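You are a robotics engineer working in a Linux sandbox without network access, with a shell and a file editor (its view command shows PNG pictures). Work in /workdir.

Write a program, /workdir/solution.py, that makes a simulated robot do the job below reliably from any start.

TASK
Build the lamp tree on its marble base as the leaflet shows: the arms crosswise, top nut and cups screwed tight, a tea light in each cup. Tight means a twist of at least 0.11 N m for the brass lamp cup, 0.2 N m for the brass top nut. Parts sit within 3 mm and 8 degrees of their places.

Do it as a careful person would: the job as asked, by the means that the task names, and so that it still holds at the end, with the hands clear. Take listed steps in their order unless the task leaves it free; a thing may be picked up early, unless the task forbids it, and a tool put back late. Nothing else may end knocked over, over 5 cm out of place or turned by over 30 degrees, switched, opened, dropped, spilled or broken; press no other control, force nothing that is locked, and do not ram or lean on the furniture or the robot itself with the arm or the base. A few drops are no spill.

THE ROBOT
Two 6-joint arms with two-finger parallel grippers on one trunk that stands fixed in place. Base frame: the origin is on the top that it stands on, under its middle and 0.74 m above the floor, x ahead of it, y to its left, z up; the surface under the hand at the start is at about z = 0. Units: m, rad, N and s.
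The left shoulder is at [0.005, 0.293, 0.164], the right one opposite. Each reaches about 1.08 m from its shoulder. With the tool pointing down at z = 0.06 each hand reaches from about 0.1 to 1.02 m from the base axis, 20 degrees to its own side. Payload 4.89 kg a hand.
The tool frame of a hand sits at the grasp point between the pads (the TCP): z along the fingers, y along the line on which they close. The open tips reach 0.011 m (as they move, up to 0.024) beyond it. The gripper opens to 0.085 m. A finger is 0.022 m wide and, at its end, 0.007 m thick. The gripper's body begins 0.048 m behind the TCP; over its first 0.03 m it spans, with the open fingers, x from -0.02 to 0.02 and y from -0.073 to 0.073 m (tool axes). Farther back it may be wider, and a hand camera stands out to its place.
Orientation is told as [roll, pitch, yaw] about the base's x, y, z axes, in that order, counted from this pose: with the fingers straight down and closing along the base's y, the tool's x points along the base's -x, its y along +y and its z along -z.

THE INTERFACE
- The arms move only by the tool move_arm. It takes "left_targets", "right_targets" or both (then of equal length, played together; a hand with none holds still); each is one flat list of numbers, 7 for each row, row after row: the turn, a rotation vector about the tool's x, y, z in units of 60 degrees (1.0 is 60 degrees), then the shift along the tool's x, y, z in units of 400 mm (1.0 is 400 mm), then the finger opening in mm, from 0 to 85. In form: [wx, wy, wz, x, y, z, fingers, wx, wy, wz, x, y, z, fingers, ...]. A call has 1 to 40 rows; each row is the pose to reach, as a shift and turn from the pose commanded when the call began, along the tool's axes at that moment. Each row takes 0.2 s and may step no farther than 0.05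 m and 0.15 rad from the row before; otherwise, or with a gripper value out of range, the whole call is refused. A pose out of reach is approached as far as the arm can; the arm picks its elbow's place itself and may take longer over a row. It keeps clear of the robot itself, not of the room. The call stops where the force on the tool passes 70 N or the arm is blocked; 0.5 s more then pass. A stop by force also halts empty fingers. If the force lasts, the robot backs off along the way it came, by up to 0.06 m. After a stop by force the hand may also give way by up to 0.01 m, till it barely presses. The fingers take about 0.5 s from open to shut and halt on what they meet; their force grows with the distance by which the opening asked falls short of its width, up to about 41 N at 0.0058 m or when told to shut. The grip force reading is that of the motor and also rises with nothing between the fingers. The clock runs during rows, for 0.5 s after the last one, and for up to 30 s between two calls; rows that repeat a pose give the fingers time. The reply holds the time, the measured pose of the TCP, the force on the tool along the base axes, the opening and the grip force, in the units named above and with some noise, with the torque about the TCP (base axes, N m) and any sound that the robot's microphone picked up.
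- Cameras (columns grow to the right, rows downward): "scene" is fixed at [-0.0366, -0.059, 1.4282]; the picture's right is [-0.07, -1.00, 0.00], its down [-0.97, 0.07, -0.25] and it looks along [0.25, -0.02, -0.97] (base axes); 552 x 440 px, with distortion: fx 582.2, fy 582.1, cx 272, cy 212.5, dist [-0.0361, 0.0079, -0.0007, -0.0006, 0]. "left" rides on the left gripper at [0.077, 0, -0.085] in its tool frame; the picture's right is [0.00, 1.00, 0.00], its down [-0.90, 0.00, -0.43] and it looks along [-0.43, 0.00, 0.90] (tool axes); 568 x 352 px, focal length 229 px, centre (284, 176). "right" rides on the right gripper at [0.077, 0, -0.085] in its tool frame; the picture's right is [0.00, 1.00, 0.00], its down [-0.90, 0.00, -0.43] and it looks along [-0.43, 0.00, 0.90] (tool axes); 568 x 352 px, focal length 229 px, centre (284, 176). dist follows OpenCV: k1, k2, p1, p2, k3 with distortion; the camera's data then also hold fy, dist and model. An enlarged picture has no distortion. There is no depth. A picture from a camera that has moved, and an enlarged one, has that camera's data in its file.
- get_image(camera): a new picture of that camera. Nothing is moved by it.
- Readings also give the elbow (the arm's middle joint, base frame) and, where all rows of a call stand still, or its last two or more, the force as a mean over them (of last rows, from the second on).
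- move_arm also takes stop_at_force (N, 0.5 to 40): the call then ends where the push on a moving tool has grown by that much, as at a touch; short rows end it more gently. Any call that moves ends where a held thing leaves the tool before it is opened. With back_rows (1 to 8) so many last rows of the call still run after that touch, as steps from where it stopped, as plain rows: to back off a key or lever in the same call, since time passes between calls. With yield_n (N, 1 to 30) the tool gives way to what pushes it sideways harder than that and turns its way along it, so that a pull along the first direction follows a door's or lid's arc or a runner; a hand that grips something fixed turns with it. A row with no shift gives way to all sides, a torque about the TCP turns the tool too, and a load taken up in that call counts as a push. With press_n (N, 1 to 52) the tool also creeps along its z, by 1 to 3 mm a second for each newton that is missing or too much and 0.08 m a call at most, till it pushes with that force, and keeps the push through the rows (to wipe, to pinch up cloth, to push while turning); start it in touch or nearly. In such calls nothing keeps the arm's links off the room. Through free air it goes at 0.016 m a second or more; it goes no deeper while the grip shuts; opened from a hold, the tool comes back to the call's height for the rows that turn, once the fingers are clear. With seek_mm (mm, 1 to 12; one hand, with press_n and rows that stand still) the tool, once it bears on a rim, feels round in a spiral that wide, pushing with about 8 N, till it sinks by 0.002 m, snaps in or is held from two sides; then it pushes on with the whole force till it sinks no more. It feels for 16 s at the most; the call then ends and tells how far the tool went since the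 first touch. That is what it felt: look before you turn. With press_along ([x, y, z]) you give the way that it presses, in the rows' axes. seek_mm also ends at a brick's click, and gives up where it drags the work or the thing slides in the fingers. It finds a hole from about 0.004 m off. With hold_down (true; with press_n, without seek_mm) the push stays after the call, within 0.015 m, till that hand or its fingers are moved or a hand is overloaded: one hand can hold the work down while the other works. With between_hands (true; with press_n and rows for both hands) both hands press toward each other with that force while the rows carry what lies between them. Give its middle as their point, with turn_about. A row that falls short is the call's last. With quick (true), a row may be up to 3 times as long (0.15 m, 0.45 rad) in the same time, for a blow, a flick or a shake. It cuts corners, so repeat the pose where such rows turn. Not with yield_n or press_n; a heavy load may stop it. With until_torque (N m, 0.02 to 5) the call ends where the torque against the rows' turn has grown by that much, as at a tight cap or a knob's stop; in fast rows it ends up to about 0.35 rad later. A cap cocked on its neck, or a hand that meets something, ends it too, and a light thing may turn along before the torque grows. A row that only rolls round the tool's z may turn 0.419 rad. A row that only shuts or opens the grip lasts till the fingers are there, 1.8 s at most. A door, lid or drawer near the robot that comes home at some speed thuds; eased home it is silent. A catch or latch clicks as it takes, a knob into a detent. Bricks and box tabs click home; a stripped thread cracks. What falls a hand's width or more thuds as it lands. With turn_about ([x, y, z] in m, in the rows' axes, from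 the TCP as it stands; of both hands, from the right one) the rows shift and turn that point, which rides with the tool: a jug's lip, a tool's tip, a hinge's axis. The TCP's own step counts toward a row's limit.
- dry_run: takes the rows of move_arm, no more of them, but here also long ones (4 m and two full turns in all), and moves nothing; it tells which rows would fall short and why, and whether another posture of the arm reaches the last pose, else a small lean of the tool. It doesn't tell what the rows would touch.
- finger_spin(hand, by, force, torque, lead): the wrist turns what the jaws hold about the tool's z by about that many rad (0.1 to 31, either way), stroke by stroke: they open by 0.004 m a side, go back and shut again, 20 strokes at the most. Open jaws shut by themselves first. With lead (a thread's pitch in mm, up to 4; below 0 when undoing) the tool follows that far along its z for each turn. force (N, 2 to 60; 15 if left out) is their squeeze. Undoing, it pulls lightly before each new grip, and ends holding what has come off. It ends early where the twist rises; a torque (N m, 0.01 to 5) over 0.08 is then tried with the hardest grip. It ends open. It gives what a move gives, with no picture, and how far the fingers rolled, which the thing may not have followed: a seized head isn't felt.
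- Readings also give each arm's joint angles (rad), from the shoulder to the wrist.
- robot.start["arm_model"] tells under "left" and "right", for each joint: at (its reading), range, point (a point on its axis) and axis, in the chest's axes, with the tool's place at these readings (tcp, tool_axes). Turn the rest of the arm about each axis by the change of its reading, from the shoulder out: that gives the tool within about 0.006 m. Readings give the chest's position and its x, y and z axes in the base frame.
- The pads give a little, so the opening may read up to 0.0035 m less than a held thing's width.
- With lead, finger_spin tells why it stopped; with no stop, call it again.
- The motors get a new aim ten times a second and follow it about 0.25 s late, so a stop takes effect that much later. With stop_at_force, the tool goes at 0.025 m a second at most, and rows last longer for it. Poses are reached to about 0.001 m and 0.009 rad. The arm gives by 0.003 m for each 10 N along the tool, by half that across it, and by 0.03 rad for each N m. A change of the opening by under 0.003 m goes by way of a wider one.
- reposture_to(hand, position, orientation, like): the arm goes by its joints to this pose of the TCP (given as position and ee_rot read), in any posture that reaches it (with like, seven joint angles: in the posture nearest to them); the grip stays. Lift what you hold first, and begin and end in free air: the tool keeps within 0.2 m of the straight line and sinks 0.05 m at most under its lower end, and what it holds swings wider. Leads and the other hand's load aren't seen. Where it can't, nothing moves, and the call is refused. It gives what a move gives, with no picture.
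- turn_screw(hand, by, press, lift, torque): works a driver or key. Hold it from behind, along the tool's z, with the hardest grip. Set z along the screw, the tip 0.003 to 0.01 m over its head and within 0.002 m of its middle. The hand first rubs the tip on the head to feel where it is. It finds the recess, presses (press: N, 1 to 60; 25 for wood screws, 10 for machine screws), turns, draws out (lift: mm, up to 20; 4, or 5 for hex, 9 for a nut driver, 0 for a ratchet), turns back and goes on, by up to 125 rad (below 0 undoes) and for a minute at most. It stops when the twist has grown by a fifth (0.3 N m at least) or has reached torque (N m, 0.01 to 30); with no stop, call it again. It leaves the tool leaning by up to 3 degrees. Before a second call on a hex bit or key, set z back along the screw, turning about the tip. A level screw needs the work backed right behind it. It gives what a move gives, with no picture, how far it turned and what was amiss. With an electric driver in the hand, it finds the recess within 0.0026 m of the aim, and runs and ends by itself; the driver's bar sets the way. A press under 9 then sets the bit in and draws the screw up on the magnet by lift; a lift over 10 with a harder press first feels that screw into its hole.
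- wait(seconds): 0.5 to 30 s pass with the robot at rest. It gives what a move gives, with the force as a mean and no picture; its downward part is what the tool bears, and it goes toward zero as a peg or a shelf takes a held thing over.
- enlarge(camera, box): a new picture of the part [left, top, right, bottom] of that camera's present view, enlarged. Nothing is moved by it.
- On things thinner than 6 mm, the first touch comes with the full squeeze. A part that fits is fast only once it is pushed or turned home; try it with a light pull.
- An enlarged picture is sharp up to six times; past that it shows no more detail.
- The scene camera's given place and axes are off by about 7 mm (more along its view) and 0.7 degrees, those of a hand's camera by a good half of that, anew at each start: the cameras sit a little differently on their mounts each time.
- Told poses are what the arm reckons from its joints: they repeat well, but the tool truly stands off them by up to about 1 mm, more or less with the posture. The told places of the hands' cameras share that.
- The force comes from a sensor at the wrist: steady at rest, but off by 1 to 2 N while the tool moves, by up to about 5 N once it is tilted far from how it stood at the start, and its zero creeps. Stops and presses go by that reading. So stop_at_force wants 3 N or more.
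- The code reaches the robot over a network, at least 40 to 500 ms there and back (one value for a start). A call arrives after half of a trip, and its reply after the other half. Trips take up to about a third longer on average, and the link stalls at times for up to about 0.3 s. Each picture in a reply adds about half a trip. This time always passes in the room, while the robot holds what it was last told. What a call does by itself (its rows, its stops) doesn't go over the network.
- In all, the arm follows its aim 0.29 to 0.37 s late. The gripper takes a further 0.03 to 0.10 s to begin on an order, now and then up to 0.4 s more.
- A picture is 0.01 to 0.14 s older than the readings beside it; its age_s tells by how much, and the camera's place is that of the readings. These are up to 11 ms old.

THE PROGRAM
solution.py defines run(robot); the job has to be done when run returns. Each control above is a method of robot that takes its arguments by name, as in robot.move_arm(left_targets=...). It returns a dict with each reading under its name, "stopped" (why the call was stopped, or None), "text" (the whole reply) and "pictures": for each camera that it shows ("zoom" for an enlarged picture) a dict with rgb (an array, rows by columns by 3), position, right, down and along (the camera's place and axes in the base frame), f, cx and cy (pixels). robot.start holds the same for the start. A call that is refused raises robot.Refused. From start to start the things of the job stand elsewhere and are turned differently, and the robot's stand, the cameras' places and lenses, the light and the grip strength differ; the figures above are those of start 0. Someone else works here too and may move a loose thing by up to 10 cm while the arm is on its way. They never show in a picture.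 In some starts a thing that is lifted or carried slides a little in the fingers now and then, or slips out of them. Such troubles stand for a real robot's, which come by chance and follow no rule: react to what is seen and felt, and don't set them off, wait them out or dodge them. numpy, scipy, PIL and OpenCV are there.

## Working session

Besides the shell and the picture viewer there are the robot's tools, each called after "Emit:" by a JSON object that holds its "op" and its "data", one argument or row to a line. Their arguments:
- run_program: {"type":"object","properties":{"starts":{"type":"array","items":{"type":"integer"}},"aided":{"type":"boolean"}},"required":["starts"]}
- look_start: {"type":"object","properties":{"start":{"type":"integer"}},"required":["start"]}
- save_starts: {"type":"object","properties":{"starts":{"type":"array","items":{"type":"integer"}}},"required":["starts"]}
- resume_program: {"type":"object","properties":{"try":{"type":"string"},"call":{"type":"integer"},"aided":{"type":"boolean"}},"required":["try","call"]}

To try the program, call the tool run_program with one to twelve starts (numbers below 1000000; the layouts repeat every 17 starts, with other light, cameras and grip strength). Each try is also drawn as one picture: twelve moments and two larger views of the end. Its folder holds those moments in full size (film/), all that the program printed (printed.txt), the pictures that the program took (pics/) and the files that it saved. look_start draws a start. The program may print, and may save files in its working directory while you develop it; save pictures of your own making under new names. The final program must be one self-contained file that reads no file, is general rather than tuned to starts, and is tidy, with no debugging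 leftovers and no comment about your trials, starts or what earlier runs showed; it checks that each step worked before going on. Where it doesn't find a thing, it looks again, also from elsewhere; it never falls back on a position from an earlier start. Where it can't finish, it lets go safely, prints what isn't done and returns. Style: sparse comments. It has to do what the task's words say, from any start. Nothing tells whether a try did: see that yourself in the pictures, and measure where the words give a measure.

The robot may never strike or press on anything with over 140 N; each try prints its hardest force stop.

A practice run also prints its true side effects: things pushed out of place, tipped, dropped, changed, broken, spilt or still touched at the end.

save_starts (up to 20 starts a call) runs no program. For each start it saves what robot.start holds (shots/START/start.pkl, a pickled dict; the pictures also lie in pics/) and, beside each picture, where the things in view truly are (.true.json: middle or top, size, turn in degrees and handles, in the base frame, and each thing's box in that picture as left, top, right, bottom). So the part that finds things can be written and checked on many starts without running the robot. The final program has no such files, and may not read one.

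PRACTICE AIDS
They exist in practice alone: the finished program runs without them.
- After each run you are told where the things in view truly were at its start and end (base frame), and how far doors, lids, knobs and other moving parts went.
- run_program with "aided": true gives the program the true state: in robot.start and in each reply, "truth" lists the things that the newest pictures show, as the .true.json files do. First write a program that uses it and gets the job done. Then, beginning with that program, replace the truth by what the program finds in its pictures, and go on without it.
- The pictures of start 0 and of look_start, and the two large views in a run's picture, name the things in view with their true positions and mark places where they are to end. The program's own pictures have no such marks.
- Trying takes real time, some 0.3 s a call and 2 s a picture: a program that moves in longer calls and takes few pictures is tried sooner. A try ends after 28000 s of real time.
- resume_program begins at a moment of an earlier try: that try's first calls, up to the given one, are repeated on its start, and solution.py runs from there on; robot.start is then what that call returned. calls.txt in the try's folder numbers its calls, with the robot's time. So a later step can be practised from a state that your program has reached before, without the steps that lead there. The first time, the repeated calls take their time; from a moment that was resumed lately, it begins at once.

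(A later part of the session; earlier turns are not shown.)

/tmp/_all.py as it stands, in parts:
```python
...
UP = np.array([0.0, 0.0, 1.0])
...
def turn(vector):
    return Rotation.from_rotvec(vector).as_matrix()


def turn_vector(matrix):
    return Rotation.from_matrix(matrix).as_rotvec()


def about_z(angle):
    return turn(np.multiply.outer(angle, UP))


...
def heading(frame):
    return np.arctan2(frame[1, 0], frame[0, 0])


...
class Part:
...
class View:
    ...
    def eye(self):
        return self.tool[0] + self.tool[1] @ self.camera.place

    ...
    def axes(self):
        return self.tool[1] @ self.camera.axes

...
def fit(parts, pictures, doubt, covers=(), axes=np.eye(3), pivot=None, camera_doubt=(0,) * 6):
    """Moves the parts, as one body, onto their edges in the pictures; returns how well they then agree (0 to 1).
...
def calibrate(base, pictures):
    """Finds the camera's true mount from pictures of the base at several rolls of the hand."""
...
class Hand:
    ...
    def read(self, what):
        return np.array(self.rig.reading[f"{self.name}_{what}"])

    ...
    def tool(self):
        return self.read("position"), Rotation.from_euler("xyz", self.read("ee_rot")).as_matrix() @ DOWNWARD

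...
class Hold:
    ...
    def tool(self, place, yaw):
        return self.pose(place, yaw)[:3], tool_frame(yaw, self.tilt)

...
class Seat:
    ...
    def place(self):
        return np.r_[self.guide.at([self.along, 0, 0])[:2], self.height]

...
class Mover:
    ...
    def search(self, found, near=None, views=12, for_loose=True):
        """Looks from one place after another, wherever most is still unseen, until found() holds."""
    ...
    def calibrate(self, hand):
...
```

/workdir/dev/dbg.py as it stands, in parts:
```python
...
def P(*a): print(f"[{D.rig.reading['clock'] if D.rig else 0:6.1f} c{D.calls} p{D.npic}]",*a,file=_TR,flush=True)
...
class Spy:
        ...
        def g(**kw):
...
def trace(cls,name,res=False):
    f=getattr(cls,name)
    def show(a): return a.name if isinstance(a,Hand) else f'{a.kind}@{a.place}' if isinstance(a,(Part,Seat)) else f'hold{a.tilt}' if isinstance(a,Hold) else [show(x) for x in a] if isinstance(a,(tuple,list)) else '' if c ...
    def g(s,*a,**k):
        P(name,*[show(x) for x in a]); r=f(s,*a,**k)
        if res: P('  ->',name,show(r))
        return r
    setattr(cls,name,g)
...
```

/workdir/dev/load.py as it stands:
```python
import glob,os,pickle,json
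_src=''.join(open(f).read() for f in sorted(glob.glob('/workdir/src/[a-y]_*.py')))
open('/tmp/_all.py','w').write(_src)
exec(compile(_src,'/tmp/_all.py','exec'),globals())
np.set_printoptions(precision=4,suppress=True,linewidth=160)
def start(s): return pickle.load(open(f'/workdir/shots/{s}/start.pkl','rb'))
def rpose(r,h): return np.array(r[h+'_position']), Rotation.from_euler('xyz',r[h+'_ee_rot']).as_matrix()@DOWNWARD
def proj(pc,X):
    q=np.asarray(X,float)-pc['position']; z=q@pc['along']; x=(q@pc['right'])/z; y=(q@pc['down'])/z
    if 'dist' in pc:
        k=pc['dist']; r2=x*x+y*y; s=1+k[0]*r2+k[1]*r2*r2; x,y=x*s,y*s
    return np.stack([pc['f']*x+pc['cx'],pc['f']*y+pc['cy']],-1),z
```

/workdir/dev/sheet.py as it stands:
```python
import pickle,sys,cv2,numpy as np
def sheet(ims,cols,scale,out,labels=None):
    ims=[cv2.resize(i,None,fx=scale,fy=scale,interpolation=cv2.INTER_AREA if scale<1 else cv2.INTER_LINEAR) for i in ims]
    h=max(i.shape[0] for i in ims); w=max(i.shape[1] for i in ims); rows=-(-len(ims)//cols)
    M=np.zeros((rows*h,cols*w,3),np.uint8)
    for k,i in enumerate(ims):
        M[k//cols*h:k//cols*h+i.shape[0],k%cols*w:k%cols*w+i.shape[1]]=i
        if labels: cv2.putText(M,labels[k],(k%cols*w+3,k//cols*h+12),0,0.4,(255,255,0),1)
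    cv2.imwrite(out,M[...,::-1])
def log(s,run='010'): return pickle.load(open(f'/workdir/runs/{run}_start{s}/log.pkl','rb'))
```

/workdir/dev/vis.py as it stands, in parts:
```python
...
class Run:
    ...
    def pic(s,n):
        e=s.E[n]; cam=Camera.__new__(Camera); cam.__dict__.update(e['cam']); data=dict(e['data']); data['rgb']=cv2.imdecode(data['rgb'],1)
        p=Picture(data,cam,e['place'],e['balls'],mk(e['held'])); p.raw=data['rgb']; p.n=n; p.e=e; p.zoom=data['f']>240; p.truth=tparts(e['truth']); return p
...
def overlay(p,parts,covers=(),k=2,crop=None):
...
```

```bash
cd /workdir && cat src/a_head.py && cat runs/035_start50/trace.txt | cut -c1-220 | head -120; ls runs | tail -80
```

```text
"""Builds the lamp tree: red bead, long arm, green bead, short arm, top nut, four cups, four tea lights."""
from collections import namedtuple
from functools import cached_property
from itertools import product

import cv2
import numpy as np
from scipy import ndimage
from scipy.spatial.transform import Rotation

UP = np.array([0.0, 0.0, 1.0])
DOWNWARD = np.diag([-1.0, 1.0, -1.0])
MIRROR = np.array([1.0, -1.0, 1.0])


class Trouble(Exception):
    """A step did not work out."""


class NoWay(Trouble):
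    """An arm can't get to a pose."""


def turn(vector):
    return Rotation.from_rotvec(vector).as_matrix()


def turn_vector(matrix):
    return Rotation.from_matrix(matrix).as_rotvec()


def about_z(angle):
    return turn(np.multiply.outer(angle, UP))


def wrap(angle, period=2 * np.pi):
    return (angle + period / 2) % period - period / 2


def nearest_angle(angles, wanted):
    return angles[np.argmin(abs(wrap(angles - wanted)))]


def unit(v):
    return v / np.maximum(np.linalg.norm(v, axis=-1, keepdims=True), 1e-12)


def heading(frame):
    return np.arctan2(frame[1, 0], frame[0, 0])


def tipped(yaw, lean):
    return about_z(yaw) @ turn(np.multiply.outer(lean, [0.0, -1.0, 0.0]))


def tool_frame(yaw, tilt):
    """A negative tilt leans the hand away from its camera, which brings the camera over the fingers."""
    return tipped(yaw, tilt) @ DOWNWARD


def yaw_and_tilt(frame):
    yaw = np.arctan2(-frame[0, 1], frame[1, 1])
    ahead = frame[:2, 2] @ [np.cos(yaw), np.sin(yaw)]
    return yaw, np.arctan2(ahead, -frame[2, 2])
[   5.8 c5 p2]   fit basex1 pics[2] sup 0.71 at [ 0.4042 -0.0348  0.    ] moved [ 7.5 -7.2  0. ] no truth 0.1s
[  11.6 c9 p3] calibrate right
[  11.6 c9 p3] search  [ 0.4042 -0.0348  0.    ]
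[  29.6 c20 p6]   fit basex1 pics[4] sup 0.43 at [ 0.4161 -0.0299  0.0012] moved [11.9  4.9  1.2] no truth 0.1s
[  29.6 c20 p6]   fit basex1 pics[4] sup 0.89 at [ 0.4172 -0.0307  0.0006] moved [ 1.1 -0.8 -0.6] no truth 0.1s
[  29.6 c20 p6]   fit basex1 pics[5] sup 0.48 at [ 0.4042 -0.0294  0.0003] moved [0.1 5.4 0.3] no truth 0.1s
[  29.6 c20 p6]   fit basex1 pics[5] sup 0.84 at [ 0.4033 -0.028   0.001 ] moved [-1.   1.4  0.7] no truth 0.1s
[  29.6 c20 p6]   fit basex1 pics[6] sup 0.60 at [ 0.4074 -0.0413  0.0017] moved [ 3.2 -6.5  1.7] no truth 0.1s
[  29.6 c20 p6]   fit basex1 pics[6] sup 0.89 at [ 0.4067 -0.0417  0.0007] moved [-0.7 -0.4 -1. ] no truth 0.1s
[  29.6 c20 p6]   fit basex1 pics[4, 5, 6] sup 0.57 at [ 0.4094 -0.0338 -0.    ] moved [ 0.  0. -0.] no truth 0.1s
[  29.6 c20 p6] search  [ 0.4094 -0.0338 -0.    ]
[  36.2 c24 p8]   fit basex1 pics[8] sup 0.53 at [ 0.4039 -0.0271  0.    ] moved [ 0.9 -1.7  0. ] no truth 0.1s
[  55.9 c36 p11]   fit basex1 pics[9] sup 0.42 at [ 0.4161 -0.0302  0.0017] moved [12.2 -3.   1.7] no truth 0.2s
[  55.9 c36 p11]   fit basex1 pics[9] sup 0.91 at [ 0.4174 -0.0307  0.001 ] moved [ 1.3 -0.5 -0.7] no truth 0.1s
[  55.9 c36 p11]   fit basex1 pics[10] sup 0.48 at [ 0.4042 -0.0291 -0.0018] moved [ 0.4 -1.9 -1.8] no truth 0.1s
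[  55.9 c36 p11]   fit basex1 pics[10] sup 0.86 at [ 0.4034 -0.0278  0.0005] moved [-0.9  1.3  2.3] no truth 0.1s
[  55.9 c36 p11]   fit basex1 pics[11] sup 0.56 at [ 0.4071 -0.0416  0.0012] moved [  3.2 -14.5   1.2] no truth 0.1s
[  55.9 c36 p11]   fit basex1 pics[11] sup 0.88 at [ 0.4065 -0.0421  0.0006] moved [-0.6 -0.4 -0.6] no truth 0.1s
[  55.9 c36 p11]   fit basex1 pics[9, 10, 11] sup 0.67 at [ 0.4094 -0.0338  0.    ] moved [-0.  0.  0.] no truth 0.1s
[  55.9 c36 p11] search  [ 0.4094 -0.0338  0.    ]
[  62.5 c40 p13]   fit basex1 pics[13] sup 0.49 at [ 0.4038 -0.0273  0.    ] moved [-0.2 -1.4  0. ] no truth 0.1s
[  62.5 c41 p14]   fit basex1 pics[14] sup 0.49 at [ 0.4038 -0.0273  0.    ] moved [-5.6  6.6  0. ] no truth 0.1s
[  82.4 c53 p17]   fit basex1 pics[15] sup 0.42 at [ 0.4166 -0.0301  0.0021] moved [12.7 -2.8  2.1] no truth 0.1s
[  82.4 c53 p17]   fit basex1 pics[15] sup 0.90 at [ 0.4178 -0.031   0.0009] moved [ 1.3 -0.9 -1.2] no truth 0.1s
[  82.4 c53 p17]   fit basex1 pics[16] sup 0.47 at [ 0.4038 -0.0283 -0.0021] moved [-0.  -1.1 -2.1] no truth 0.1s
[  82.4 c53 p17]   fit basex1 pics[16] sup 0.87 at [ 0.4033 -0.0274  0.0008] moved [-0.5  0.9  2.9] no truth 0.1s
[  82.4 c53 p17]   fit basex1 pics[17] sup 0.56 at [ 0.4068 -0.0417  0.0011] moved [  3.  -14.5   1.1] no truth 0.1s
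[  82.4 c53 p17]   fit basex1 pics[17] sup 0.89 at [ 0.4061 -0.0423  0.0006] moved [-0.8 -0.5 -0.5] no truth 0.1s
[  82.4 c53 p17]   fit basex1 pics[15, 16, 17] sup 0.55 at [ 0.4094 -0.0339 -0.    ] moved [-0.  0. -0.] no truth 0.1s
[  82.4 c53 p17] search  [ 0.4094 -0.0339 -0.    ]
[  89.8 c58 p19]   fit basex1 pics[19] sup 0.50 at [ 0.4039 -0.0268  0.    ] moved [-0.1  0.   0. ] no truth 0.1s
[  89.8 c59 p20]   fit basex1 pics[20] sup 0.51 at [ 0.4039 -0.0269  0.    ] moved [-5.5  7.   0. ] no truth 0.2s
[ 108.8 c70 p23]   fit basex1 pics[21] sup 0.42 at [ 0.4169 -0.0297  0.0004] moved [13.  -2.9  0.4] no truth 0.1s
[ 108.8 c70 p23]   fit basex1 pics[21] sup 0.89 at [ 0.4182 -0.0307  0.0009] moved [ 1.3 -1.   0.6] no truth 0.1s
[ 108.8 c70 p23]   fit basex1 pics[22] sup 0.46 at [ 0.4038 -0.0283 -0.0028] moved [-0.1 -1.4 -2.8] no truth 0.1s
[ 108.8 c70 p23]   fit basex1 pics[22] sup 0.86 at [ 0.4032 -0.0272  0.0008] moved [-0.7  1.1  3.6] no truth 0.1s
[ 108.8 c70 p23]   fit basex1 pics[23] sup 0.58 at [ 0.4068 -0.0417  0.0014] moved [  2.9 -14.9   1.4] no truth 0.1s
[ 108.8 c70 p23]   fit basex1 pics[23] sup 0.88 at [ 0.406  -0.0423  0.0008] moved [-0.8 -0.5 -0.6] no truth 0.1s
[ 108.8 c70 p23]   fit basex1 pics[21, 22, 23] sup 0.54 at [ 0.4095 -0.0337 -0.    ] moved [-0.  0. -0.] no truth 0.1s
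[ 108.8 c70 p23] TROUBLE the right camera could not be calibrated ['<lambda>', 'survey', 'g', 'calibrate'] [('left', array([0.329 , 0.4794, 0.5507, 0.    , 0.002 ]), 0.0853), ('right', array([ 0.4038, -0.0269,  0.3301,  
[ 114.9 c75 p26]   fit basex1 pics[26] sup 0.71 at [ 0.4044 -0.0246 -0.    ] moved [ 6.   3.6 -0. ] no truth 0.1s
[ 121.2 c80 p27] calibrate left
[ 121.2 c80 p27] search  [ 0.4044 -0.0246 -0.    ]
[ 137.4 c89 p30]   fit basex1 pics[28] sup 0.82 at [ 0.4103 -0.0287 -0.0003] moved [ 5.9 -4.1 -0.3] no truth 0.1s
[ 137.4 c89 p30]   fit basex1 pics[28] sup 0.92 at [ 0.4104 -0.0286 -0.0001] moved [0.1 0.1 0.2] no truth 0.1s
[ 137.4 c89 p30]   fit basex1 pics[29] sup 0.78 at [ 0.4031 -0.0343  0.0002] moved [-1.3 -9.7  0.2] no truth 0.1s
[ 137.4 c89 p30]   fit basex1 pics[29] sup 0.88 at [ 0.4029 -0.0345 -0.0001] moved [-0.2 -0.2 -0.3] no truth 0.1s
[ 137.4 c89 p30]   fit basex1 pics[30] sup 0.76 at [ 0.4112 -0.0391 -0.0002] moved [  6.8 -14.6  -0.2] no truth 0.1s
[ 137.4 c89 p30]   fit basex1 pics[30] sup 0.89 at [ 0.4115 -0.0393  0.0001] moved [ 0.2 -0.1  0.3] no truth 0.1s
[ 137.4 c89 p30]   fit basex1 pics[28, 29, 30] sup 0.85 at [ 0.4084 -0.034   0.    ] moved [-0.2  0.1  0. ] no truth 0.1s
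[ 137.4 c89 p30] calibrate right
[ 137.4 c89 p30] search  [ 0.4084 -0.034   0.    ]
[ 160.1 c101 p33]   fit basex1 pics[31] sup 0.42 at [ 0.4161 -0.0299 -0.0002] moved [ 7.7  4.1 -0.2] no truth 0.1s
[ 160.1 c101 p33]   fit basex1 pics[31] sup 0.90 at [ 0.4171 -0.0307  0.0007] moved [ 1.1 -0.8  0.9] no truth 0.1s
[ 160.1 c101 p33]   fit basex1 pics[32] sup 0.41 at [ 0.4041 -0.0294 -0.0007] moved [-4.3  4.6 -0.7] no truth 0.1s
[ 160.1 c101 p33]   fit basex1 pics[32] sup 0.77 at [ 0.4032 -0.0281  0.0007] moved [-0.9  1.3  1.5] no truth 0.1s
[ 160.1 c101 p33]   fit basex1 pics[33] sup 0.57 at [ 0.4074 -0.0413  0.0036] moved [-1.  -7.4  3.6] no truth 0.1s
[ 160.1 c101 p33]   fit basex1 pics[33] sup 0.86 at [ 0.4064 -0.0417  0.0007] moved [-1.  -0.4 -3. ] no truth 0.1s
[ 160.1 c101 p33]   fit basex1 pics[31, 32, 33] sup 0.51 at [ 0.4093 -0.0338 -0.    ] moved [ 0.  0. -0.] no truth 0.1s
[ 160.1 c101 p33] search  [ 0.4093 -0.0338 -0.    ]
[ 166.4 c105 p35]   fit basex1 pics[35] sup 0.59 at [ 0.4035 -0.0268  0.    ] moved [-0.9  1.3  0. ] no truth 0.1s
[ 184.9 c116 p38]   fit basex1 pics[36] sup 0.46 at [ 0.4164 -0.03    0.0005] moved [12.9 -3.2  0.5] no truth 0.1s
[ 184.9 c116 p38]   fit basex1 pics[36] sup 0.91 at [ 0.4175 -0.0307  0.001 ] moved [ 1.1 -0.7  0.5] no truth 0.1s
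[ 184.9 c116 p38]   fit basex1 pics[37] sup 0.44 at [ 0.404  -0.0286 -0.0024] moved [ 0.5 -1.8 -2.4] no truth 0.1s
[ 184.9 c116 p38]   fit basex1 pics[37] sup 0.86 at [ 0.4033 -0.0275  0.0009] moved [-0.7  1.1  3.3] no truth 0.1s
[ 184.9 c116 p38]   fit basex1 pics[38] sup 0.56 at [ 0.4071 -0.0413  0.0014] moved [  3.6 -14.5   1.4] no truth 0.1s
[ 184.9 c116 p38]   fit basex1 pics[38] sup 0.89 at [ 0.4063 -0.0419  0.0008] moved [-0.8 -0.5 -0.6] no truth 0.1s
[ 184.9 c116 p38]   fit basex1 pics[36, 37, 38] sup 0.56 at [ 0.4093 -0.0337  0.    ] moved [-0.  0.  0.] no truth 0.1s
[ 184.9 c116 p38] search  [ 0.4093 -0.0337  0.    ]
[ 192.2 c121 p40]   fit basex1 pics[40] sup 0.54 at [ 0.4035 -0.0271  0.    ] moved [-0.8 -0.5  0. ] no truth 0.1s
[ 211.6 c133 p43]   fit basex1 pics[41] sup 0.45 at [ 0.4165 -0.0299  0.0019] moved [13.  -2.8  1.9] no truth 0.1s
[ 211.6 c133 p43]   fit basex1 pics[41] sup 0.90 at [ 0.4177 -0.0308  0.0011] moved [ 1.2 -0.9 -0.8] no truth 0.1s
[ 211.6 c133 p43]   fit basex1 pics[42] sup 0.52 at [ 0.4041 -0.0287 -0.0017] moved [ 0.6 -1.5 -1.7] no truth 0.1s
[ 211.6 c133 p43]   fit basex1 pics[42] sup 0.88 at [ 0.4032 -0.0273  0.0006] moved [-1.   1.4  2.3] no truth 0.0s
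[ 211.6 c133 p43]   fit basex1 pics[43] sup 0.57 at [ 0.4067 -0.0416  0.001 ] moved [  3.2 -14.4   1. ] no truth 0.1s
[ 211.6 c133 p43]   fit basex1 pics[43] sup 0.89 at [ 0.406  -0.0421  0.0005] moved [-0.7 -0.5 -0.5] no truth 0.1s
[ 211.6 c133 p43]   fit basex1 pics[41, 42, 43] sup 0.56 at [ 0.4093 -0.0337 -0.    ] moved [-0.   0.1 -0. ] no truth 0.0s
[ 211.6 c133 p43] search  [ 0.4093 -0.0337 -0.    ]
[ 217.8 c137 p45]   fit basex1 pics[45] sup 0.48 at [ 0.4041 -0.0269  0.    ] moved [0.  0.1 0. ] no truth 0.1s
[ 217.8 c138 p46]   fit basex1 pics[46] sup 0.48 at [ 0.4041 -0.027   0.    ] moved [-5.2  6.7  0. ] no truth 0.1s
[ 237.4 c150 p49]   fit basex1 pics[47] sup 0.44 at [ 0.4172 -0.0301  0.0002] moved [13.1 -3.2  0.2] no truth 0.1s
[ 237.4 c150 p49]   fit basex1 pics[47] sup 0.88 at [ 0.4183 -0.0309  0.0009] moved [ 1.1 -0.8  0.6] no truth 0.0s
[ 237.4 c150 p49]   fit basex1 pics[48] sup 0.45 at [ 0.4038 -0.0283 -0.0031] moved [-0.4 -1.4 -3.1] no truth 0.1s
[ 237.4 c150 p49]   fit basex1 pics[48] sup 0.87 at [ 0.4031 -0.0272  0.0006] moved [-0.7  1.1  3.7] no truth 0.1s
[ 237.4 c150 p49]   fit basex1 pics[49] sup 0.59 at [ 0.4068 -0.0418  0.0013] moved [  2.6 -14.9   1.3] no truth 0.1s
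[ 237.4 c150 p49]   fit basex1 pics[49] sup 0.88 at [ 0.4061 -0.0423  0.0008] moved [-0.7 -0.5 -0.5] no truth 0.0s
[ 237.4 c150 p49]   fit basex1 pics[47, 48, 49] sup 0.51 at [ 0.4095 -0.0338 -0.    ] moved [-0.  0. -0.] no truth 0.0s
[ 237.4 c150 p49] TROUBLE the right camera could not be calibrated ['<lambda>', 'survey', 'g', 'calibrate'] [('left', array([ 0.3301,  0.4802,  0.5504,  0.004 , -0.001 ]), 0.0853), ('right', array([ 0.4041, -0.0273,  0.3
[ 243.4 c155 p52]   fit basex1 pics[52] sup 0.72 at [ 0.4046 -0.0245 -0.    ] moved [ 5.2  2.9 -0. ] no truth 0.1s
[ 249.8 c160 p53] calibrate left
[ 249.8 c160 p53] search  [ 0.4046 -0.0245 -0.    ]
[ 268.7 c172 p56]   fit basex1 pics[54] sup 0.91 at [ 0.4085 -0.0338  0.0007] moved [ 3.9 -9.3  0.7] no truth 0.1s
[ 268.7 c172 p56]   fit basex1 pics[54] sup 0.92 at [ 0.4088 -0.0338  0.0005] moved [ 0.2 -0.  -0.2] no truth 0.0s
[ 268.7 c172 p56]   fit basex1 pics[55] sup 0.88 at [ 0.4086 -0.0341  0.0005] moved [ 4.  -9.6  0.5] no truth 0.1s
[ 268.7 c172 p56]   fit basex1 pics[55] sup 0.88 at [ 0.4087 -0.0342  0.0005] moved [ 0.  -0.1  0. ] no truth 0.0s
[ 268.7 c172 p56]   fit basex1 pics[56] sup 0.84 at [ 0.4085 -0.0341 -0.0001] moved [ 3.9 -9.6 -0.1] no truth 0.1s
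[ 268.7 c172 p56]   fit basex1 pics[56] sup 0.88 at [ 0.4086 -0.0341 -0.0001] moved [0.1 0.  0. ] no truth 0.0s
[ 268.7 c172 p56]   fit basex1 pics[54, 55, 56] sup 0.88 at [ 0.4085 -0.0341  0.    ] moved [-0.2 -0.   0. ] no truth 0.0s
[ 268.7 c172 p56] calibrate right
[ 268.7 c172 p56] search  [ 0.4085 -0.0341  0.    ]
[ 292.1 c185 p59]   fit basex1 pics[57] sup 0.45 at [ 0.4159 -0.0297 -0.0002] moved [ 7.4  4.3 -0.2] no truth 0.1s
[ 292.1 c185 p59]   fit basex1 pics[57] sup 0.91 at [ 0.4172 -0.0309  0.0008] moved [ 1.3 -1.1  1. ] no truth 0.0s
[ 292.1 c185 p59]   fit basex1 pics[58] sup 0.48 at [ 0.4042 -0.0295 -0.0011] moved [-4.3  4.5 -1.1] no truth 0.1s
[ 292.1 c185 p59]   fit basex1 pics[58] sup 0.79 at [ 0.4032 -0.0281  0.0008] moved [-1.   1.4  1.9] no truth 0.0s
[ 292.1 c185 p59]   fit basex1 pics[59] sup 0.58 at [ 0.4072 -0.0416  0.0018] moved [-1.3 -7.6  1.8] no truth 0.1s
[ 292.1 c185 p59]   fit basex1 pics[59] sup 0.89 at [ 0.4064 -0.042   0.0007] moved [-0.8 -0.3 -1.1] no truth 0.1s
[ 292.1 c185 p59]   fit basex1 pics[57, 58, 59] sup 0.54 at [ 0.4093 -0.034   0.    ] moved [-0.  0.  0.] no truth 0.0s
[ 292.1 c185 p59] search  [ 0.4093 -0.034   0.    ]
[ 298.2 c189 p61]   fit basex1 pics[61] sup 0.50 at [ 0.4039 -0.027   0.    ] moved [-0.2  0.3  0. ] no truth 0.1s
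[ 298.2 c190 p62]   fit basex1 pics[62] sup 0.46 at [ 0.4042 -0.0269  0.    ] moved [-5.1  7.1  0. ] no truth 0.1s
[ 317.0 c201 p65]   fit basex1 pics[63] sup 0.45 at [ 0.4165 -0.0299  0.0002] moved [12.5 -2.9  0.2] no truth 0.1s
[ 317.0 c201 p65]   fit basex1 pics[63] sup 0.91 at [ 0.4175 -0.0306  0.0008] moved [ 1.  -0.7  0.6] no truth 0.1s
[ 317.0 c201 p65]   fit basex1 pics[64] sup 0.49 at [ 0.4042 -0.0288 -0.0001] moved [ 0.2 -1.8 -0.1] no truth 0.1s
[ 317.0 c201 p65]   fit basex1 pics[64] sup 0.86 at [ 0.4032 -0.0275  0.0007] moved [-0.9  1.4  0.8] no truth 0.1s
[ 317.0 c201 p65]   fit basex1 pics[65] sup 0.56 at [ 0.407  -0.0414  0.0011] moved [  3.1 -14.4   1.1] no truth 0.1s
[ 317.0 c201 p65]   fit basex1 pics[65] sup 0.88 at [ 0.4062 -0.0419  0.0006] moved [-0.8 -0.6 -0.5] no truth 0.1s
[ 317.0 c201 p65]   fit basex1 pics[63, 64, 65] sup 0.56 at [ 0.4093 -0.0337  0.    ] moved [-0.  0.  0.] no truth 0.1s
[ 317.0 c201 p65] search  [ 0.4093 -0.0337  0.    ]
[ 324.3 c206 p67]   fit basex1 pics[67] sup 0.51 at [ 0.404  -0.0271  0.    ] moved [-0.6  0.3  0. ] no truth 0.1s
[ 341.9 c216 p70]   fit basex1 pics[68] sup 0.44 at [ 0.4165 -0.03    0.0044] moved [12.5 -2.9  4.4] no truth 0.1s
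019_start2
020_start10
020_start11
020_start13
020_start14
020_start15
020_start16
020_start8
020_start9
021_start0
021_start1
021_start12
021_start2
021_start3
021_start4
021_start5
021_start7
022_start0
022_start1
022_start12
022_start2
022_start4
022_start7
023_start20
023_start21
023_start22
023_start23
023_start25
023_start26
023_start27
023_start28
023_start30
023_start31
023_start32
023_start33
024_start28
025_start0
025_start5
025_start8
026_start0
026_start13
026_start3
026_start5
026_start6
026_start9
027_start34
027_start35
027_start36
027_start37
027_start38
027_start39
027_start40
027_start41
027_start42
027_start43
027_start44
027_start45
028_start34
028_start43
029_start43
030_start43
031_start32
032_start32
033_start43
034_start25
034_start30
034_start34
034_start43
035_start46
035_start47
035_start48
035_start49
035_start50
035_start51
035_start52
035_start53
035_start54
035_start55
035_start56
035_start57
```

```bash
cd /workdir && cat > dev/t_cal.py <<'EOF'
exec(open('/workdir/dev/vis.py').read())
def calsets(R):
    out=[]
    for e in R.E.values():
        for f in e['fits']:
            if len(f['pics'])>=3 and f['before'][0][0]=='base': out.append(f)
    return out
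def load(R,f):
    ps=[R.pic(n) for n in f['pics']]
    cam=ps[0].camera
    for p in ps: p.camera=cam
    first=[g for g in R.E[f['pics'][-1]]['fits'] if g['pics']==[f['pics'][0]]][0]
    return Part(*first['before'][0]),ps
def calibrate2(base, pictures):
    camera = pictures[0].camera
    def sightings():
        seen = []
        for picture in pictures:
            copy = base.copy()
            fit([copy], [picture], [0.02, 0.02, 0.012, 0, 0, 0.05])
            if fit([copy], [picture], [0.003, 0.003, 0.005, 0.03, 0.03, 0.02]) > 0.5:
                seen.append((picture, copy))
        return seen
    seen=sightings()
    if not seen: return 0.0
    leans=[picture.tool[1].T @ np.cross(copy.frame[:, 2], UP) for picture, copy in seen]
    camera.axes = turn(np.median(leans, 0)) @ camera.axes
    seen=sightings()
    if len(seen) < 3:
        return 0.0
    system = np.vstack([np.c_[np.eye(3)[:, :2], -picture.tool[1]] for picture, _ in seen])
    answer = np.linalg.lstsq(system, np.concatenate([copy.place for _, copy in seen]), rcond=None)[0]
    camera.place = camera.place + answer[2:]
    base.place, base.frame = np.r_[answer[:2], 0], about_z(heading(seen[0][1].frame))
    print('      leans',np.round(np.degrees(leans),2).tolist())
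    return fit([base], [picture for picture, _ in seen], [0.01, 0.01, 0, 0, 0, 0.05], camera_doubt=[0.008] * 3 + [0.01] * 3)
if __name__=='__main__':
  import sys
  for name in sys.argv[1:]:
    R=Run(name)
    for f in calsets(R)[:6]:
        for fn in (calibrate,calibrate2):
            base,ps=load(R,f); cam=ps[0].camera; p0=cam.place.copy(); a0=cam.axes.copy()
            s=fn(base,ps)
            print(name,f['pics'],fn.__name__,f'{s:.2f}','base',base.place[:2],round(np.degrees(heading(base.frame)),2),'shift',np.round((cam.place-p0)*1000,1),'rot',np.round(np.degrees(turn_vector(cam.axes@a0.T)),2))
EOF
python dev/t_cal.py 035_start50 035_start46 035_start47
```

```text
035_start50 [4, 5, 6] calibrate 0.57 base [ 0.4094 -0.0338] 38.25 shift [-5.6 -3.3  0.8] rot [ 0.38 -0.08 -0.02]
      leans [[0.91, -0.33, 0.0], [0.7, -0.1, 0.0], [0.65, -0.45, 0.0]]
035_start50 [4, 5, 6] calibrate2 0.85 base [ 0.4092 -0.0337] 38.32 shift [-4.4 -1.1  1. ] rot [ 0.77 -0.28 -0.  ]
035_start50 [9, 10, 11] calibrate 0.67 base [ 0.4094 -0.0338] 38.24 shift [-5.5 -3.   0.9] rot [ 0.44 -0.1  -0.02]
      leans [[0.89, -0.33, -0.0], [0.69, -0.1, -0.0], [0.65, -0.41, -0.0]]
035_start50 [9, 10, 11] calibrate2 0.88 base [ 0.4092 -0.0338] 38.3 shift [-4.2 -1.3  0.8] rot [ 0.73 -0.29 -0.02]
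035_start50 [15, 16, 17] calibrate 0.55 base [ 0.4094 -0.0339] 38.2 shift [-5.7 -4.1  0.8] rot [ 0.31 -0.06 -0.  ]
      leans [[0.92, -0.28, 0.01], [0.7, -0.07, 0.0], [0.67, -0.42, -0.0]]
035_start50 [15, 16, 17] calibrate2 0.87 base [ 0.4092 -0.0338] 38.28 shift [-4.2 -1.3  0.8] rot [ 0.76 -0.28  0.02]
035_start50 [21, 22, 23] calibrate 0.54 base [ 0.4095 -0.0337] 38.25 shift [-5.8 -4.2  0.9] rot [ 0.31 -0.06 -0.01]
      leans [[0.94, -0.33, 0.01], [0.67, -0.07, 0.0], [0.66, -0.41, 0.0]]
035_start50 [21, 22, 23] calibrate2 0.86 base [ 0.4093 -0.0337] 38.32 shift [-4.2 -1.2  1.2] rot [ 0.76 -0.31 -0.04]
035_start50 [28, 29, 30] calibrate 0.85 base [ 0.4084 -0.034 ] 38.0 shift [-3.   0.1  0.2] rot [-0.07 -0.43  0.04]
      leans [[0.05, -0.55, -0.0], [-0.14, -0.39, -0.0], [-0.15, -0.69, 0.0]]
035_start50 [28, 29, 30] calibrate2 0.87 base [ 0.4083 -0.034 ] 38.02 shift [-2.2  0.1  0.3] rot [-0.07 -0.55  0.01]
035_start50 [31, 32, 33] calibrate 0.51 base [ 0.4093 -0.0338] 38.26 shift [-5.7 -3.9  0.7] rot [ 0.27 -0.05 -0.  ]
      leans [[0.93, -0.34, 0.01], [0.68, -0.09, 0.0], [0.67, -0.42, 0.0]]
035_start50 [31, 32, 33] calibrate2 0.84 base [ 0.4091 -0.0338] 38.31 shift [-4.5 -1.1  1. ] rot [ 0.77 -0.26 -0.02]
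035_start46 [5, 6, 7] calibrate 0.87 base [ 0.2944 -0.2868] 86.38 shift [0.5 0.1 2.4] rot [ 0.11 -0.16 -0.01]
      leans [[0.15, -0.04, 0.0], [0.07, -0.2, 0.0], [0.19, -0.21, 0.0]]
035_start46 [5, 6, 7] calibrate2 0.87 base [ 0.2944 -0.2868] 86.38 shift [0.5 0.1 2.4] rot [ 0.12 -0.17 -0.  ]
035_start46 [8, 9, 10] calibrate 0.91 base [ 0.2947 -0.2864] 86.09 shift [ 1.8 -2.1  1.6] rot [-0.29  0.13 -0.22]
      leans [[-0.25, 0.06, 0.0], [-0.3, 0.13, 0.0], [-0.34, -0.02, -0.0]]
035_start46 [8, 9, 10] calibrate2 0.90 base [ 0.2947 -0.2864] 86.09 shift [ 1.7 -2.1  1.6] rot [-0.3   0.14 -0.22]
035_start47 [4, 5, 6] calibrate 0.91 base [0.2686 0.0313] 63.99 shift [-1.8  0.3  2.6] rot [-0.39  0.25  0.02]
      leans [[-0.38, 0.27, -0.0], [-0.45, 0.22, -0.0], [-0.47, 0.19, 0.0]]
035_start47 [4, 5, 6] calibrate2 0.91 base [0.2685 0.0313] 64.0 shift [-1.9  0.2  2.5] rot [-0.41  0.27  0.01]
035_start47 [7, 8, 9] calibrate 0.91 base [0.2688 0.0314] 63.68 shift [-5.1  1.9  8. ] rot [ 0.01 -0.02 -0.  ]
      leans [[0.03, -0.01, 0.0], [-0.03, 0.01, 0.0], [-0.0, -0.13, 0.0]]
035_start47 [7, 8, 9] calibrate2 0.91 base [0.2688 0.0314] 63.68 shift [-5.1  1.9  8. ] rot [ 0.01 -0.02 -0.  ]
```

```bash
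cd /workdir && cat > dev/t_cal2.py <<'EOF'
__name__='x'
exec(open('/workdir/dev/t_cal.py').read())
import sys
from multiprocessing import Pool
def make(rounds,tilt,first):
  def cal(base, pictures):
    camera = pictures[0].camera
    for _ in range(rounds):
        seen = []
        for picture in pictures:
            copy = base.copy()
            fit([copy], [picture], [0.02, 0.02, 0.012, 0, 0, 0.05])
            if first: fit([copy], [picture], [0.004, 0.004, 0.008, first, first, 0.02])
            if fit([copy], [picture], [0.003, 0.003, 0.005, tilt, tilt, 0.02]) > 0.5:
                seen.append((picture, copy))
        if len(seen) < 3:
            return 0.0
        spin = np.median([picture.tool[1].T @ np.cross(copy.frame[:, 2], UP) for picture, copy in seen], 0)
        places = [picture.eye + turn(picture.tool[1] @ spin) @ (copy.place - picture.eye) for picture, copy in seen]
        system = np.vstack([np.c_[np.eye(3)[:, :2], -picture.tool[1]] for picture, _ in seen])
        answer = np.linalg.lstsq(system, np.concatenate(places), rcond=None)[0]
        camera.place, camera.axes = camera.place + answer[2:], turn(spin) @ camera.axes
        base.place, base.frame = np.r_[answer[:2], 0], about_z(heading(seen[0][1].frame))
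    return fit([base], [picture for picture, _ in seen], [0.01, 0.01, 0, 0, 0, 0.05], camera_doubt=[0.008] * 3 + [0.01] * 3)
  return cal
V={'old':calibrate,'r1':make(1,0.03,0),'r2':make(2,0.03,0),'r1f':make(1,0.01,0.035),'r2f':make(2,0.01,0.035)}
def job(name):
    cv2.setNumThreads(1)
    R=Run(name); rng=np.random.default_rng(1); out=[]
    sets=calsets(R); sets=[sets[0],sets[-1]] if '50' not in name else [sets[0],sets[4]]
    for f in sets:
        base,ps=load(R,f); V['r2f'](base,ps); ref=ps[0].camera; rb=base
        for k in range(3):
            dp=rng.normal(0,0.004,3)*(k>0); dr=np.radians(rng.normal(0,0.7,3))*(k>0)
            row={}
            for v,fn in V.items():
                base,ps=load(R,f); cam=ps[0].camera
                if k: cam.place=ref.place+dp; cam.axes=turn(dr)@ref.axes
                s=fn(base,ps)
                row[v]=(s,np.linalg.norm(base.place-rb.place)*1000,np.degrees(np.linalg.norm(turn_vector(cam.axes@ref.axes.T)[:2])))
            out.append((name,f['pics'],k,dp,dr,row))
    return out
names=[os.path.basename(os.path.dirname(p)) for p in sorted(glob.glob('runs/03[45]*/log.pkl'))]
with Pool(8) as P: res=sum(P.map(job,names),[])
for pert in (0,1):
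  for v in V:
    a=np.array([r[5][v] for r in res if (r[2]>0)==pert]); ok=a[:,0]>0.7
    print('pert',pert,v,'n',len(a),'ok',ok.sum(),'median sup',np.median(a[:,0]).round(3),'min ok sup',a[ok,0].min().round(2),'max base err',a[ok,1].max().round(2),'rot err max/med',a[ok,2].max().round(2),np.median(a[ok,2]).round(2))
for r in res:
    if r[5]['r2f'][0]<0.8: print(r[0],r[1],r[2],(r[3]*1000).round(1),np.degrees(r[4]).round(2),{k:np.round(v,2).tolist() for k,v in r[5].items()})
EOF
nproc; time OMP_NUM_THREADS=1 python dev/t_cal2.py
```

```text
2Traceback (most recent call last):
  File "/workdir/dev/t_cal2.py", line 44, in <module>
    with Pool(8) as P: res=sum(P.map(job,names),[])
                               ~~~~~^^^^^^^^^^^
    return self._map_async(func, iterable, mapstar, chunksize).get()
           ~~~~~~~~~~~~~~~~~~~~~~~~~~~~~~~~~~~~~~~~~~~~~~~~~~~~~~~^^
    raise self._value
    put(task)
    ~~~^^^^^^
    self._send_bytes(_ForkingPickler.dumps(obj))
                     ~~~~~~~~~~~~~~~~~~~~~^^^^^
    cls(buf, protocol).dump(obj)
    ~~~~~~~~~~~~~~~~~~~~~~~^^^^^
_pickle.PicklingError: Can't pickle <function job at 0x7fb254b14180>: import of module 'x' failed

real	0m0.666s
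user	0m0.526s
sys	0m0.116s
```

```bash
cd /workdir && sed -i "s/^import sys$/import sys; __name__='__main__'/; s/Pool(8)/Pool(2)/" dev/t_cal2.py && time OMP_NUM_THREADS=1 python dev/t_cal2.py
```

```text
pert 0 old n 32 ok 31 median sup 0.871 min ok sup 0.71 max base err 0.15 rot err max/med 0.12 0.01
pert 0 r1 n 32 ok 32 median sup 0.871 min ok sup 0.71 max base err 0.03 rot err max/med 0.02 0.0
pert 0 r2 n 32 ok 32 median sup 0.871 min ok sup 0.71 max base err 0.03 rot err max/med 0.02 0.0
pert 0 r1f n 32 ok 32 median sup 0.872 min ok sup 0.71 max base err 0.0 rot err max/med 0.0 0.0
pert 0 r2f n 32 ok 32 median sup 0.872 min ok sup 0.71 max base err 0.0 rot err max/med 0.0 0.0
pert 1 old n 64 ok 48 median sup 0.854 min ok sup 0.71 max base err 0.38 rot err max/med 0.06 0.01
pert 1 r1 n 64 ok 64 median sup 0.87 min ok sup 0.71 max base err 0.38 rot err max/med 0.01 0.0
pert 1 r2 n 64 ok 64 median sup 0.872 min ok sup 0.71 max base err 0.38 rot err max/med 0.02 0.0
pert 1 r1f n 64 ok 64 median sup 0.871 min ok sup 0.71 max base err 0.38 rot err max/med 0.02 0.0
pert 1 r2f n 64 ok 64 median sup 0.872 min ok sup 0.71 max base err 0.38 rot err max/med 0.01 0.0
034_start43 [4, 5, 6] 0 [0. 0. 0.] [-0.  0.  0.] {'old': [0.79, 0.02, 0.0], 'r1': [0.79, 0.0, 0.0], 'r2': [0.79, 0.0, 0.0], 'r1f': [0.79, 0.0, 0.0], 'r2f': [0.79, 0.0, 0.0]}
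034_start43 [4, 5, 6] 1 [-2.1  2.3  1.5] [0.21 0.02 0.38] {'old': [0.8, 0.04, 0.01], 'r1': [0.79, 0.03, 0.0], 'r2': [0.79, 0.03, 0.0], 'r1f': [0.79, 0.03, 0.0], 'r2f': [0.79, 0.03, 0.0]}
034_start43 [4, 5, 6] 2 [-2.9 -0.7 -1.9] [ 0.42  0.03 -0.2 ] {'old': [0.81, 0.05, 0.04], 'r1': [0.79, 0.02, 0.0], 'r2': [0.79, 0.02, 0.0], 'r1f': [0.79, 0.02, 0.0], 'r2f': [0.79, 0.02, 0.0]}
035_start51 [7, 8, 9] 0 [-0. -0.  0.] [-0.  0.  0.] {'old': [0.78, 0.0, 0.01], 'r1': [0.78, 0.0, 0.0], 'r2': [0.78, 0.0, 0.0], 'r1f': [0.78, 0.0, 0.0], 'r2f': [0.78, 0.0, 0.0]}
035_start51 [7, 8, 9] 1 [-10.8  -7.6  -0.7] [-0.3   0.15  0.15] {'old': [0.78, 0.0, 0.01], 'r1': [0.78, 0.0, 0.0], 'r2': [0.78, 0.0, 0.0], 'r1f': [0.78, 0.0, 0.0], 'r2f': [0.78, 0.0, 0.0]}
035_start51 [7, 8, 9] 2 [ 8.5 -4.4 -1.5] [1.43 0.45 0.46] {'old': [0.43, 0.22, 1.0], 'r1': [0.78, 0.01, 0.0], 'r2': [0.78, 0.01, 0.0], 'r1f': [0.78, 0.01, 0.0], 'r2f': [0.78, 0.01, 0.0]}
035_start57 [4, 5, 6] 0 [0. 0. 0.] [-0.  0.  0.] {'old': [0.71, 0.0, 0.03], 'r1': [0.71, 0.0, 0.0], 'r2': [0.71, 0.0, 0.0], 'r1f': [0.71, 0.0, 0.0], 'r2f': [0.71, 0.0, 0.0]}
035_start57 [4, 5, 6] 1 [-2.1  2.3  1.5] [0.21 0.02 0.38] {'old': [0.71, 0.04, 0.01], 'r1': [0.71, 0.04, 0.0], 'r2': [0.71, 0.04, 0.0], 'r1f': [0.71, 0.04, 0.0], 'r2f': [0.71, 0.04, 0.0]}
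035_start57 [4, 5, 6] 2 [-2.9 -0.7 -1.9] [ 0.42  0.03 -0.2 ] {'old': [0.71, 0.02, 0.03], 'r1': [0.71, 0.03, 0.0], 'r2': [0.71, 0.03, 0.0], 'r1f': [0.71, 0.02, 0.0], 'r2f': [0.71, 0.03, 0.0]}
real	4m0.362s
user	7m15.798s
sys	0m23.660s
```

```bash
cd /workdir && grep -H "fit basex1 pics\[[0-9]*, " runs/02[3-9]*/trace.txt runs/03*/trace.txt | grep -v 035_start50 | sed 's/.*runs//; s/\/trace.txt.* sup / /' | awk '{print $2,$1}' | sort -n | head -14; head -30 runs/035_start57/trace.txt | cut -c1-170
```

```text
0.58 /023_start33
0.67 /023_start33
0.68 /023_start33
0.68 /035_start55
0.69 /023_start26
0.69 /035_start54
0.70 /028_start34
0.71 /023_start33
0.71 /028_start34
0.71 /035_start57
0.72 /035_start51
0.74 /023_start22
0.74 /034_start34
0.74 /035_start49
[   6.3 c6 p2]   fit basex1 pics[2] sup 0.74 at [ 0.3448  0.0508 -0.    ] moved [ 1.2 -3.  -0. ] no truth 0.1s
[  12.7 c11 p3] calibrate right
[  12.7 c11 p3] search  [ 0.3448  0.0508 -0.    ]
[  30.5 c22 p6]   fit basex1 pics[4] sup 0.63 at [0.3468 0.0466 0.0003] moved [ 1.9 -4.2  0.3] no truth 0.1s
[  30.5 c22 p6]   fit basex1 pics[4] sup 0.63 at [0.3467 0.0466 0.0005] moved [-0.   0.   0.1] no truth 0.1s
[  30.5 c22 p6]   fit basex1 pics[5] sup 0.64 at [ 0.3459  0.0445 -0.0001] moved [ 1.1 -6.3 -0.1] no truth 0.1s
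[  30.5 c22 p6]   fit basex1 pics[5] sup 0.68 at [0.3459 0.0445 0.    ] moved [0.  0.  0.1] no truth 0.1s
[  30.5 c22 p6]   fit basex1 pics[6] sup 0.81 at [0.348  0.0442 0.0006] moved [ 3.2 -6.5  0.6] no truth 0.1s
[  30.5 c22 p6]   fit basex1 pics[6] sup 0.80 at [0.3482 0.0442 0.0008] moved [0.1 0.  0.1] no truth 0.1s
[  30.5 c22 p6]   fit basex1 pics[4, 5, 6] sup 0.71 at [0.3469 0.0452 0.    ] moved [-0.1  0.   0. ] no truth 0.1s
[  30.5 c22 p6] calibrate left
[  30.5 c22 p6] search  [0.3469 0.0452 0.    ]
[  53.9 c36 p9]   fit basex1 pics[7] sup 0.76 at [ 0.3505  0.0468 -0.0006] moved [ 3.6  1.7 -0.6] no truth 0.1s
[  53.9 c36 p9]   fit basex1 pics[7] sup 0.81 at [ 0.3508  0.0468 -0.0014] moved [ 0.3 -0.  -0.8] no truth 0.1s
[  53.9 c36 p9]   fit basex1 pics[8] sup 0.82 at [ 0.3454  0.049  -0.0013] moved [-1.5  3.8 -1.3] no truth 0.2s
[  53.9 c36 p9]   fit basex1 pics[8] sup 0.85 at [ 0.3455  0.0493 -0.0017] moved [ 0.1  0.3 -0.4] no truth 0.1s
[  53.9 c36 p9]   fit basex1 pics[9] sup 0.77 at [ 0.344   0.0426 -0.001 ] moved [-2.9 -2.6 -1. ] no truth 0.1s
[  53.9 c36 p9]   fit basex1 pics[9] sup 0.83 at [ 0.3439  0.0424 -0.0009] moved [-0.1 -0.2  0.1] no truth 0.1s
[  53.9 c36 p9]   fit basex1 pics[7, 8, 9] sup 0.84 at [ 0.3468  0.0454 -0.    ] moved [-0.1 -0.  -0. ] no truth 0.1s
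[  59.9 c40 p11]     match red bead pic 11 0.86 at [ 0.3322 -0.114  -0.    ] no truth
[  59.9 c41 p12]     match long arm pic 12 0.81 at [ 0.4181  0.3075 -0.    ] no truth
[  59.9 c42 p13]     match green bead pic 13 0.74 at [0.1935 0.2541 0.    ] no truth
[  59.9 c43 p14]     match short arm pic 14 0.81 at [ 0.3298  0.2373 -0.    ] no truth
[  59.9 c44 p15]     match short arm pic 15 0.10 at [0.2249 0.7737 0.    ] no truth
[  59.9 c45 p16]     match top nut pic 16 0.47 at [0.2087 0.593  0.    ] no truth
[  59.9 c46 p17]     match top nut pic 17 0.88 at [0.2228 0.1681 0.    ] no truth
[  59.9 c47 p18]     match cup pic 18 0.87 at [ 0.2021  0.1069 -0.    ] no truth
[  59.9 c48 p19]     match cup pic 19 0.88 at [ 0.2234 -0.1802 -0.    ] no truth
[  59.9 c49 p20]     match cup pic 20 0.89 at [ 0.2768 -0.2568 -0.    ] no truth
[  59.9 c50 p21]     match tea light pic 21 0.76 at [ 0.138  -0.1961  0.    ] no truth
```

```bash
cd /workdir && cat > /tmp/v.py <<'EOF'
__name__='x'
exec(open('/workdir/dev/t_cal.py').read())
R=Run('035_start57'); f=calsets(R)[0]; base,ps=load(R,f); print(calibrate(base,ps))
ims=[overlay(p,[base],k=1) for p in ps]+[p.raw for p in ps]
im=np.vstack([np.hstack(ims[:3]),np.hstack(ims[3:])])
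cv2.imwrite('/tmp/v.png',im[...,::-1])
EOF
python /tmp/v.py
```

```text
0.7123483226266952
```

View /tmp/v.png

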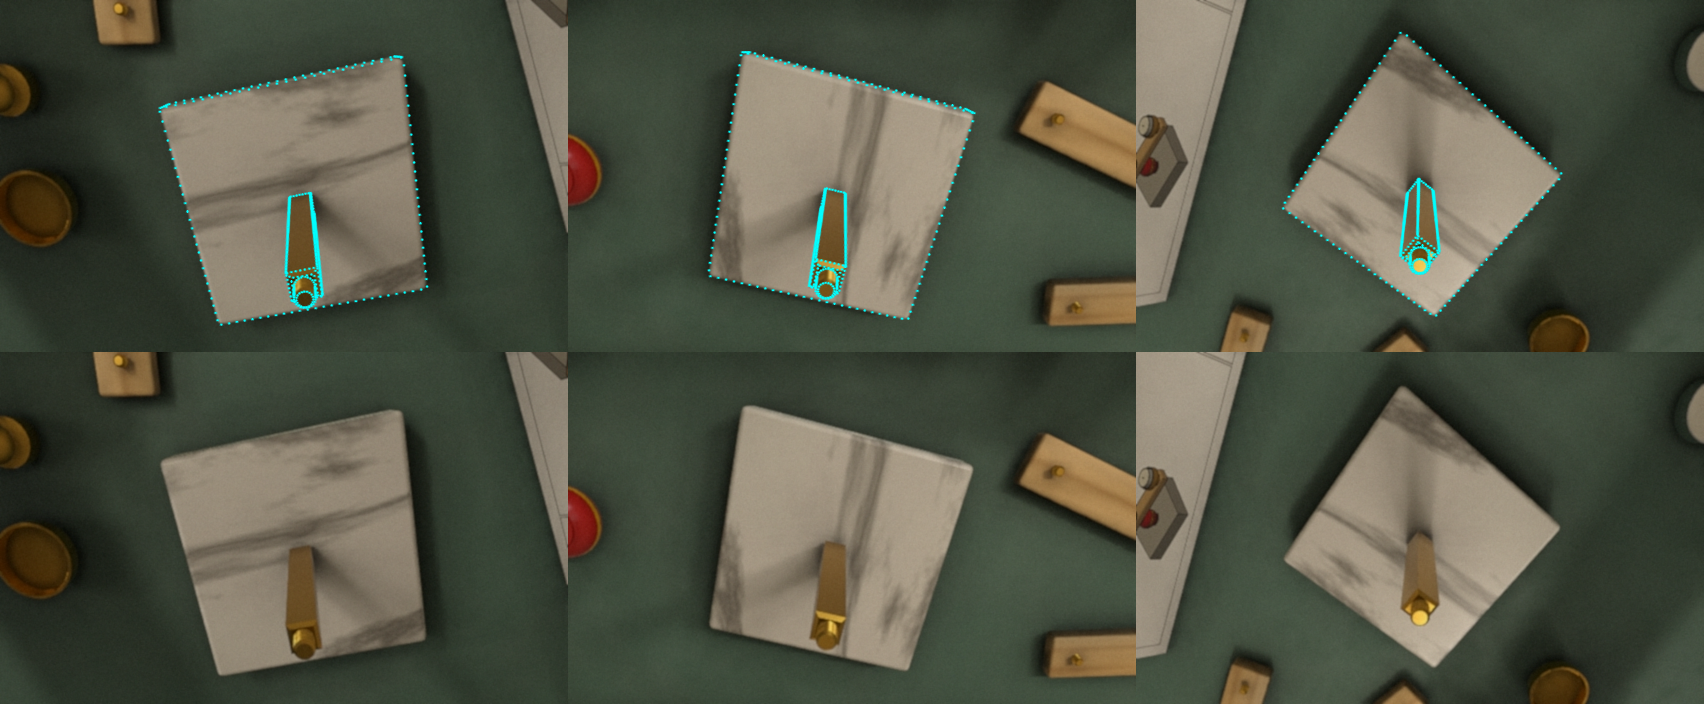

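```bash
cd /workdir && cat > /tmp/ratio.py <<'EOF'
import glob,re,numpy as np
out=[]
for f in sorted(glob.glob('runs/02[2-9]*/trace.txt')+glob.glob('runs/03*/trace.txt')):
    last={}
    for l in open(f):
        m=re.search(r'fit basex1 pics\[([\d, ]+)\] sup ([\d.]+)',l)
        if not m: continue
        p=[int(x) for x in m[1].split(',')]
        if len(p)==1: last[p[0]]=float(m[2])
        else: out.append((float(m[2])/np.mean([last[x] for x in p]),float(m[2]),[last[x] for x in p],f))
out=[o for o in out if 'start50' not in o[3]]
for o in sorted(out)[:12]: print(o)
print(len(out),sorted(min(o[2]) for o in out)[:10])
EOF
python /tmp/ratio.py; cat dev/ed.py
```

```text
def sub(f,a,b,n=1):
    f='/workdir/'+f; s=open(f).read(); assert a in s,(f,a); open(f,'w').write(s.replace(a,b,n))Traceback (most recent call last):
  File "/tmp/ratio.py", line 10, in <module>
    else: out.append((float(m[2])/np.mean([last[x] for x in p]),float(m[2]),[last[x] for x in p],f))
                                           ~~~~^^^
KeyError: 37
```

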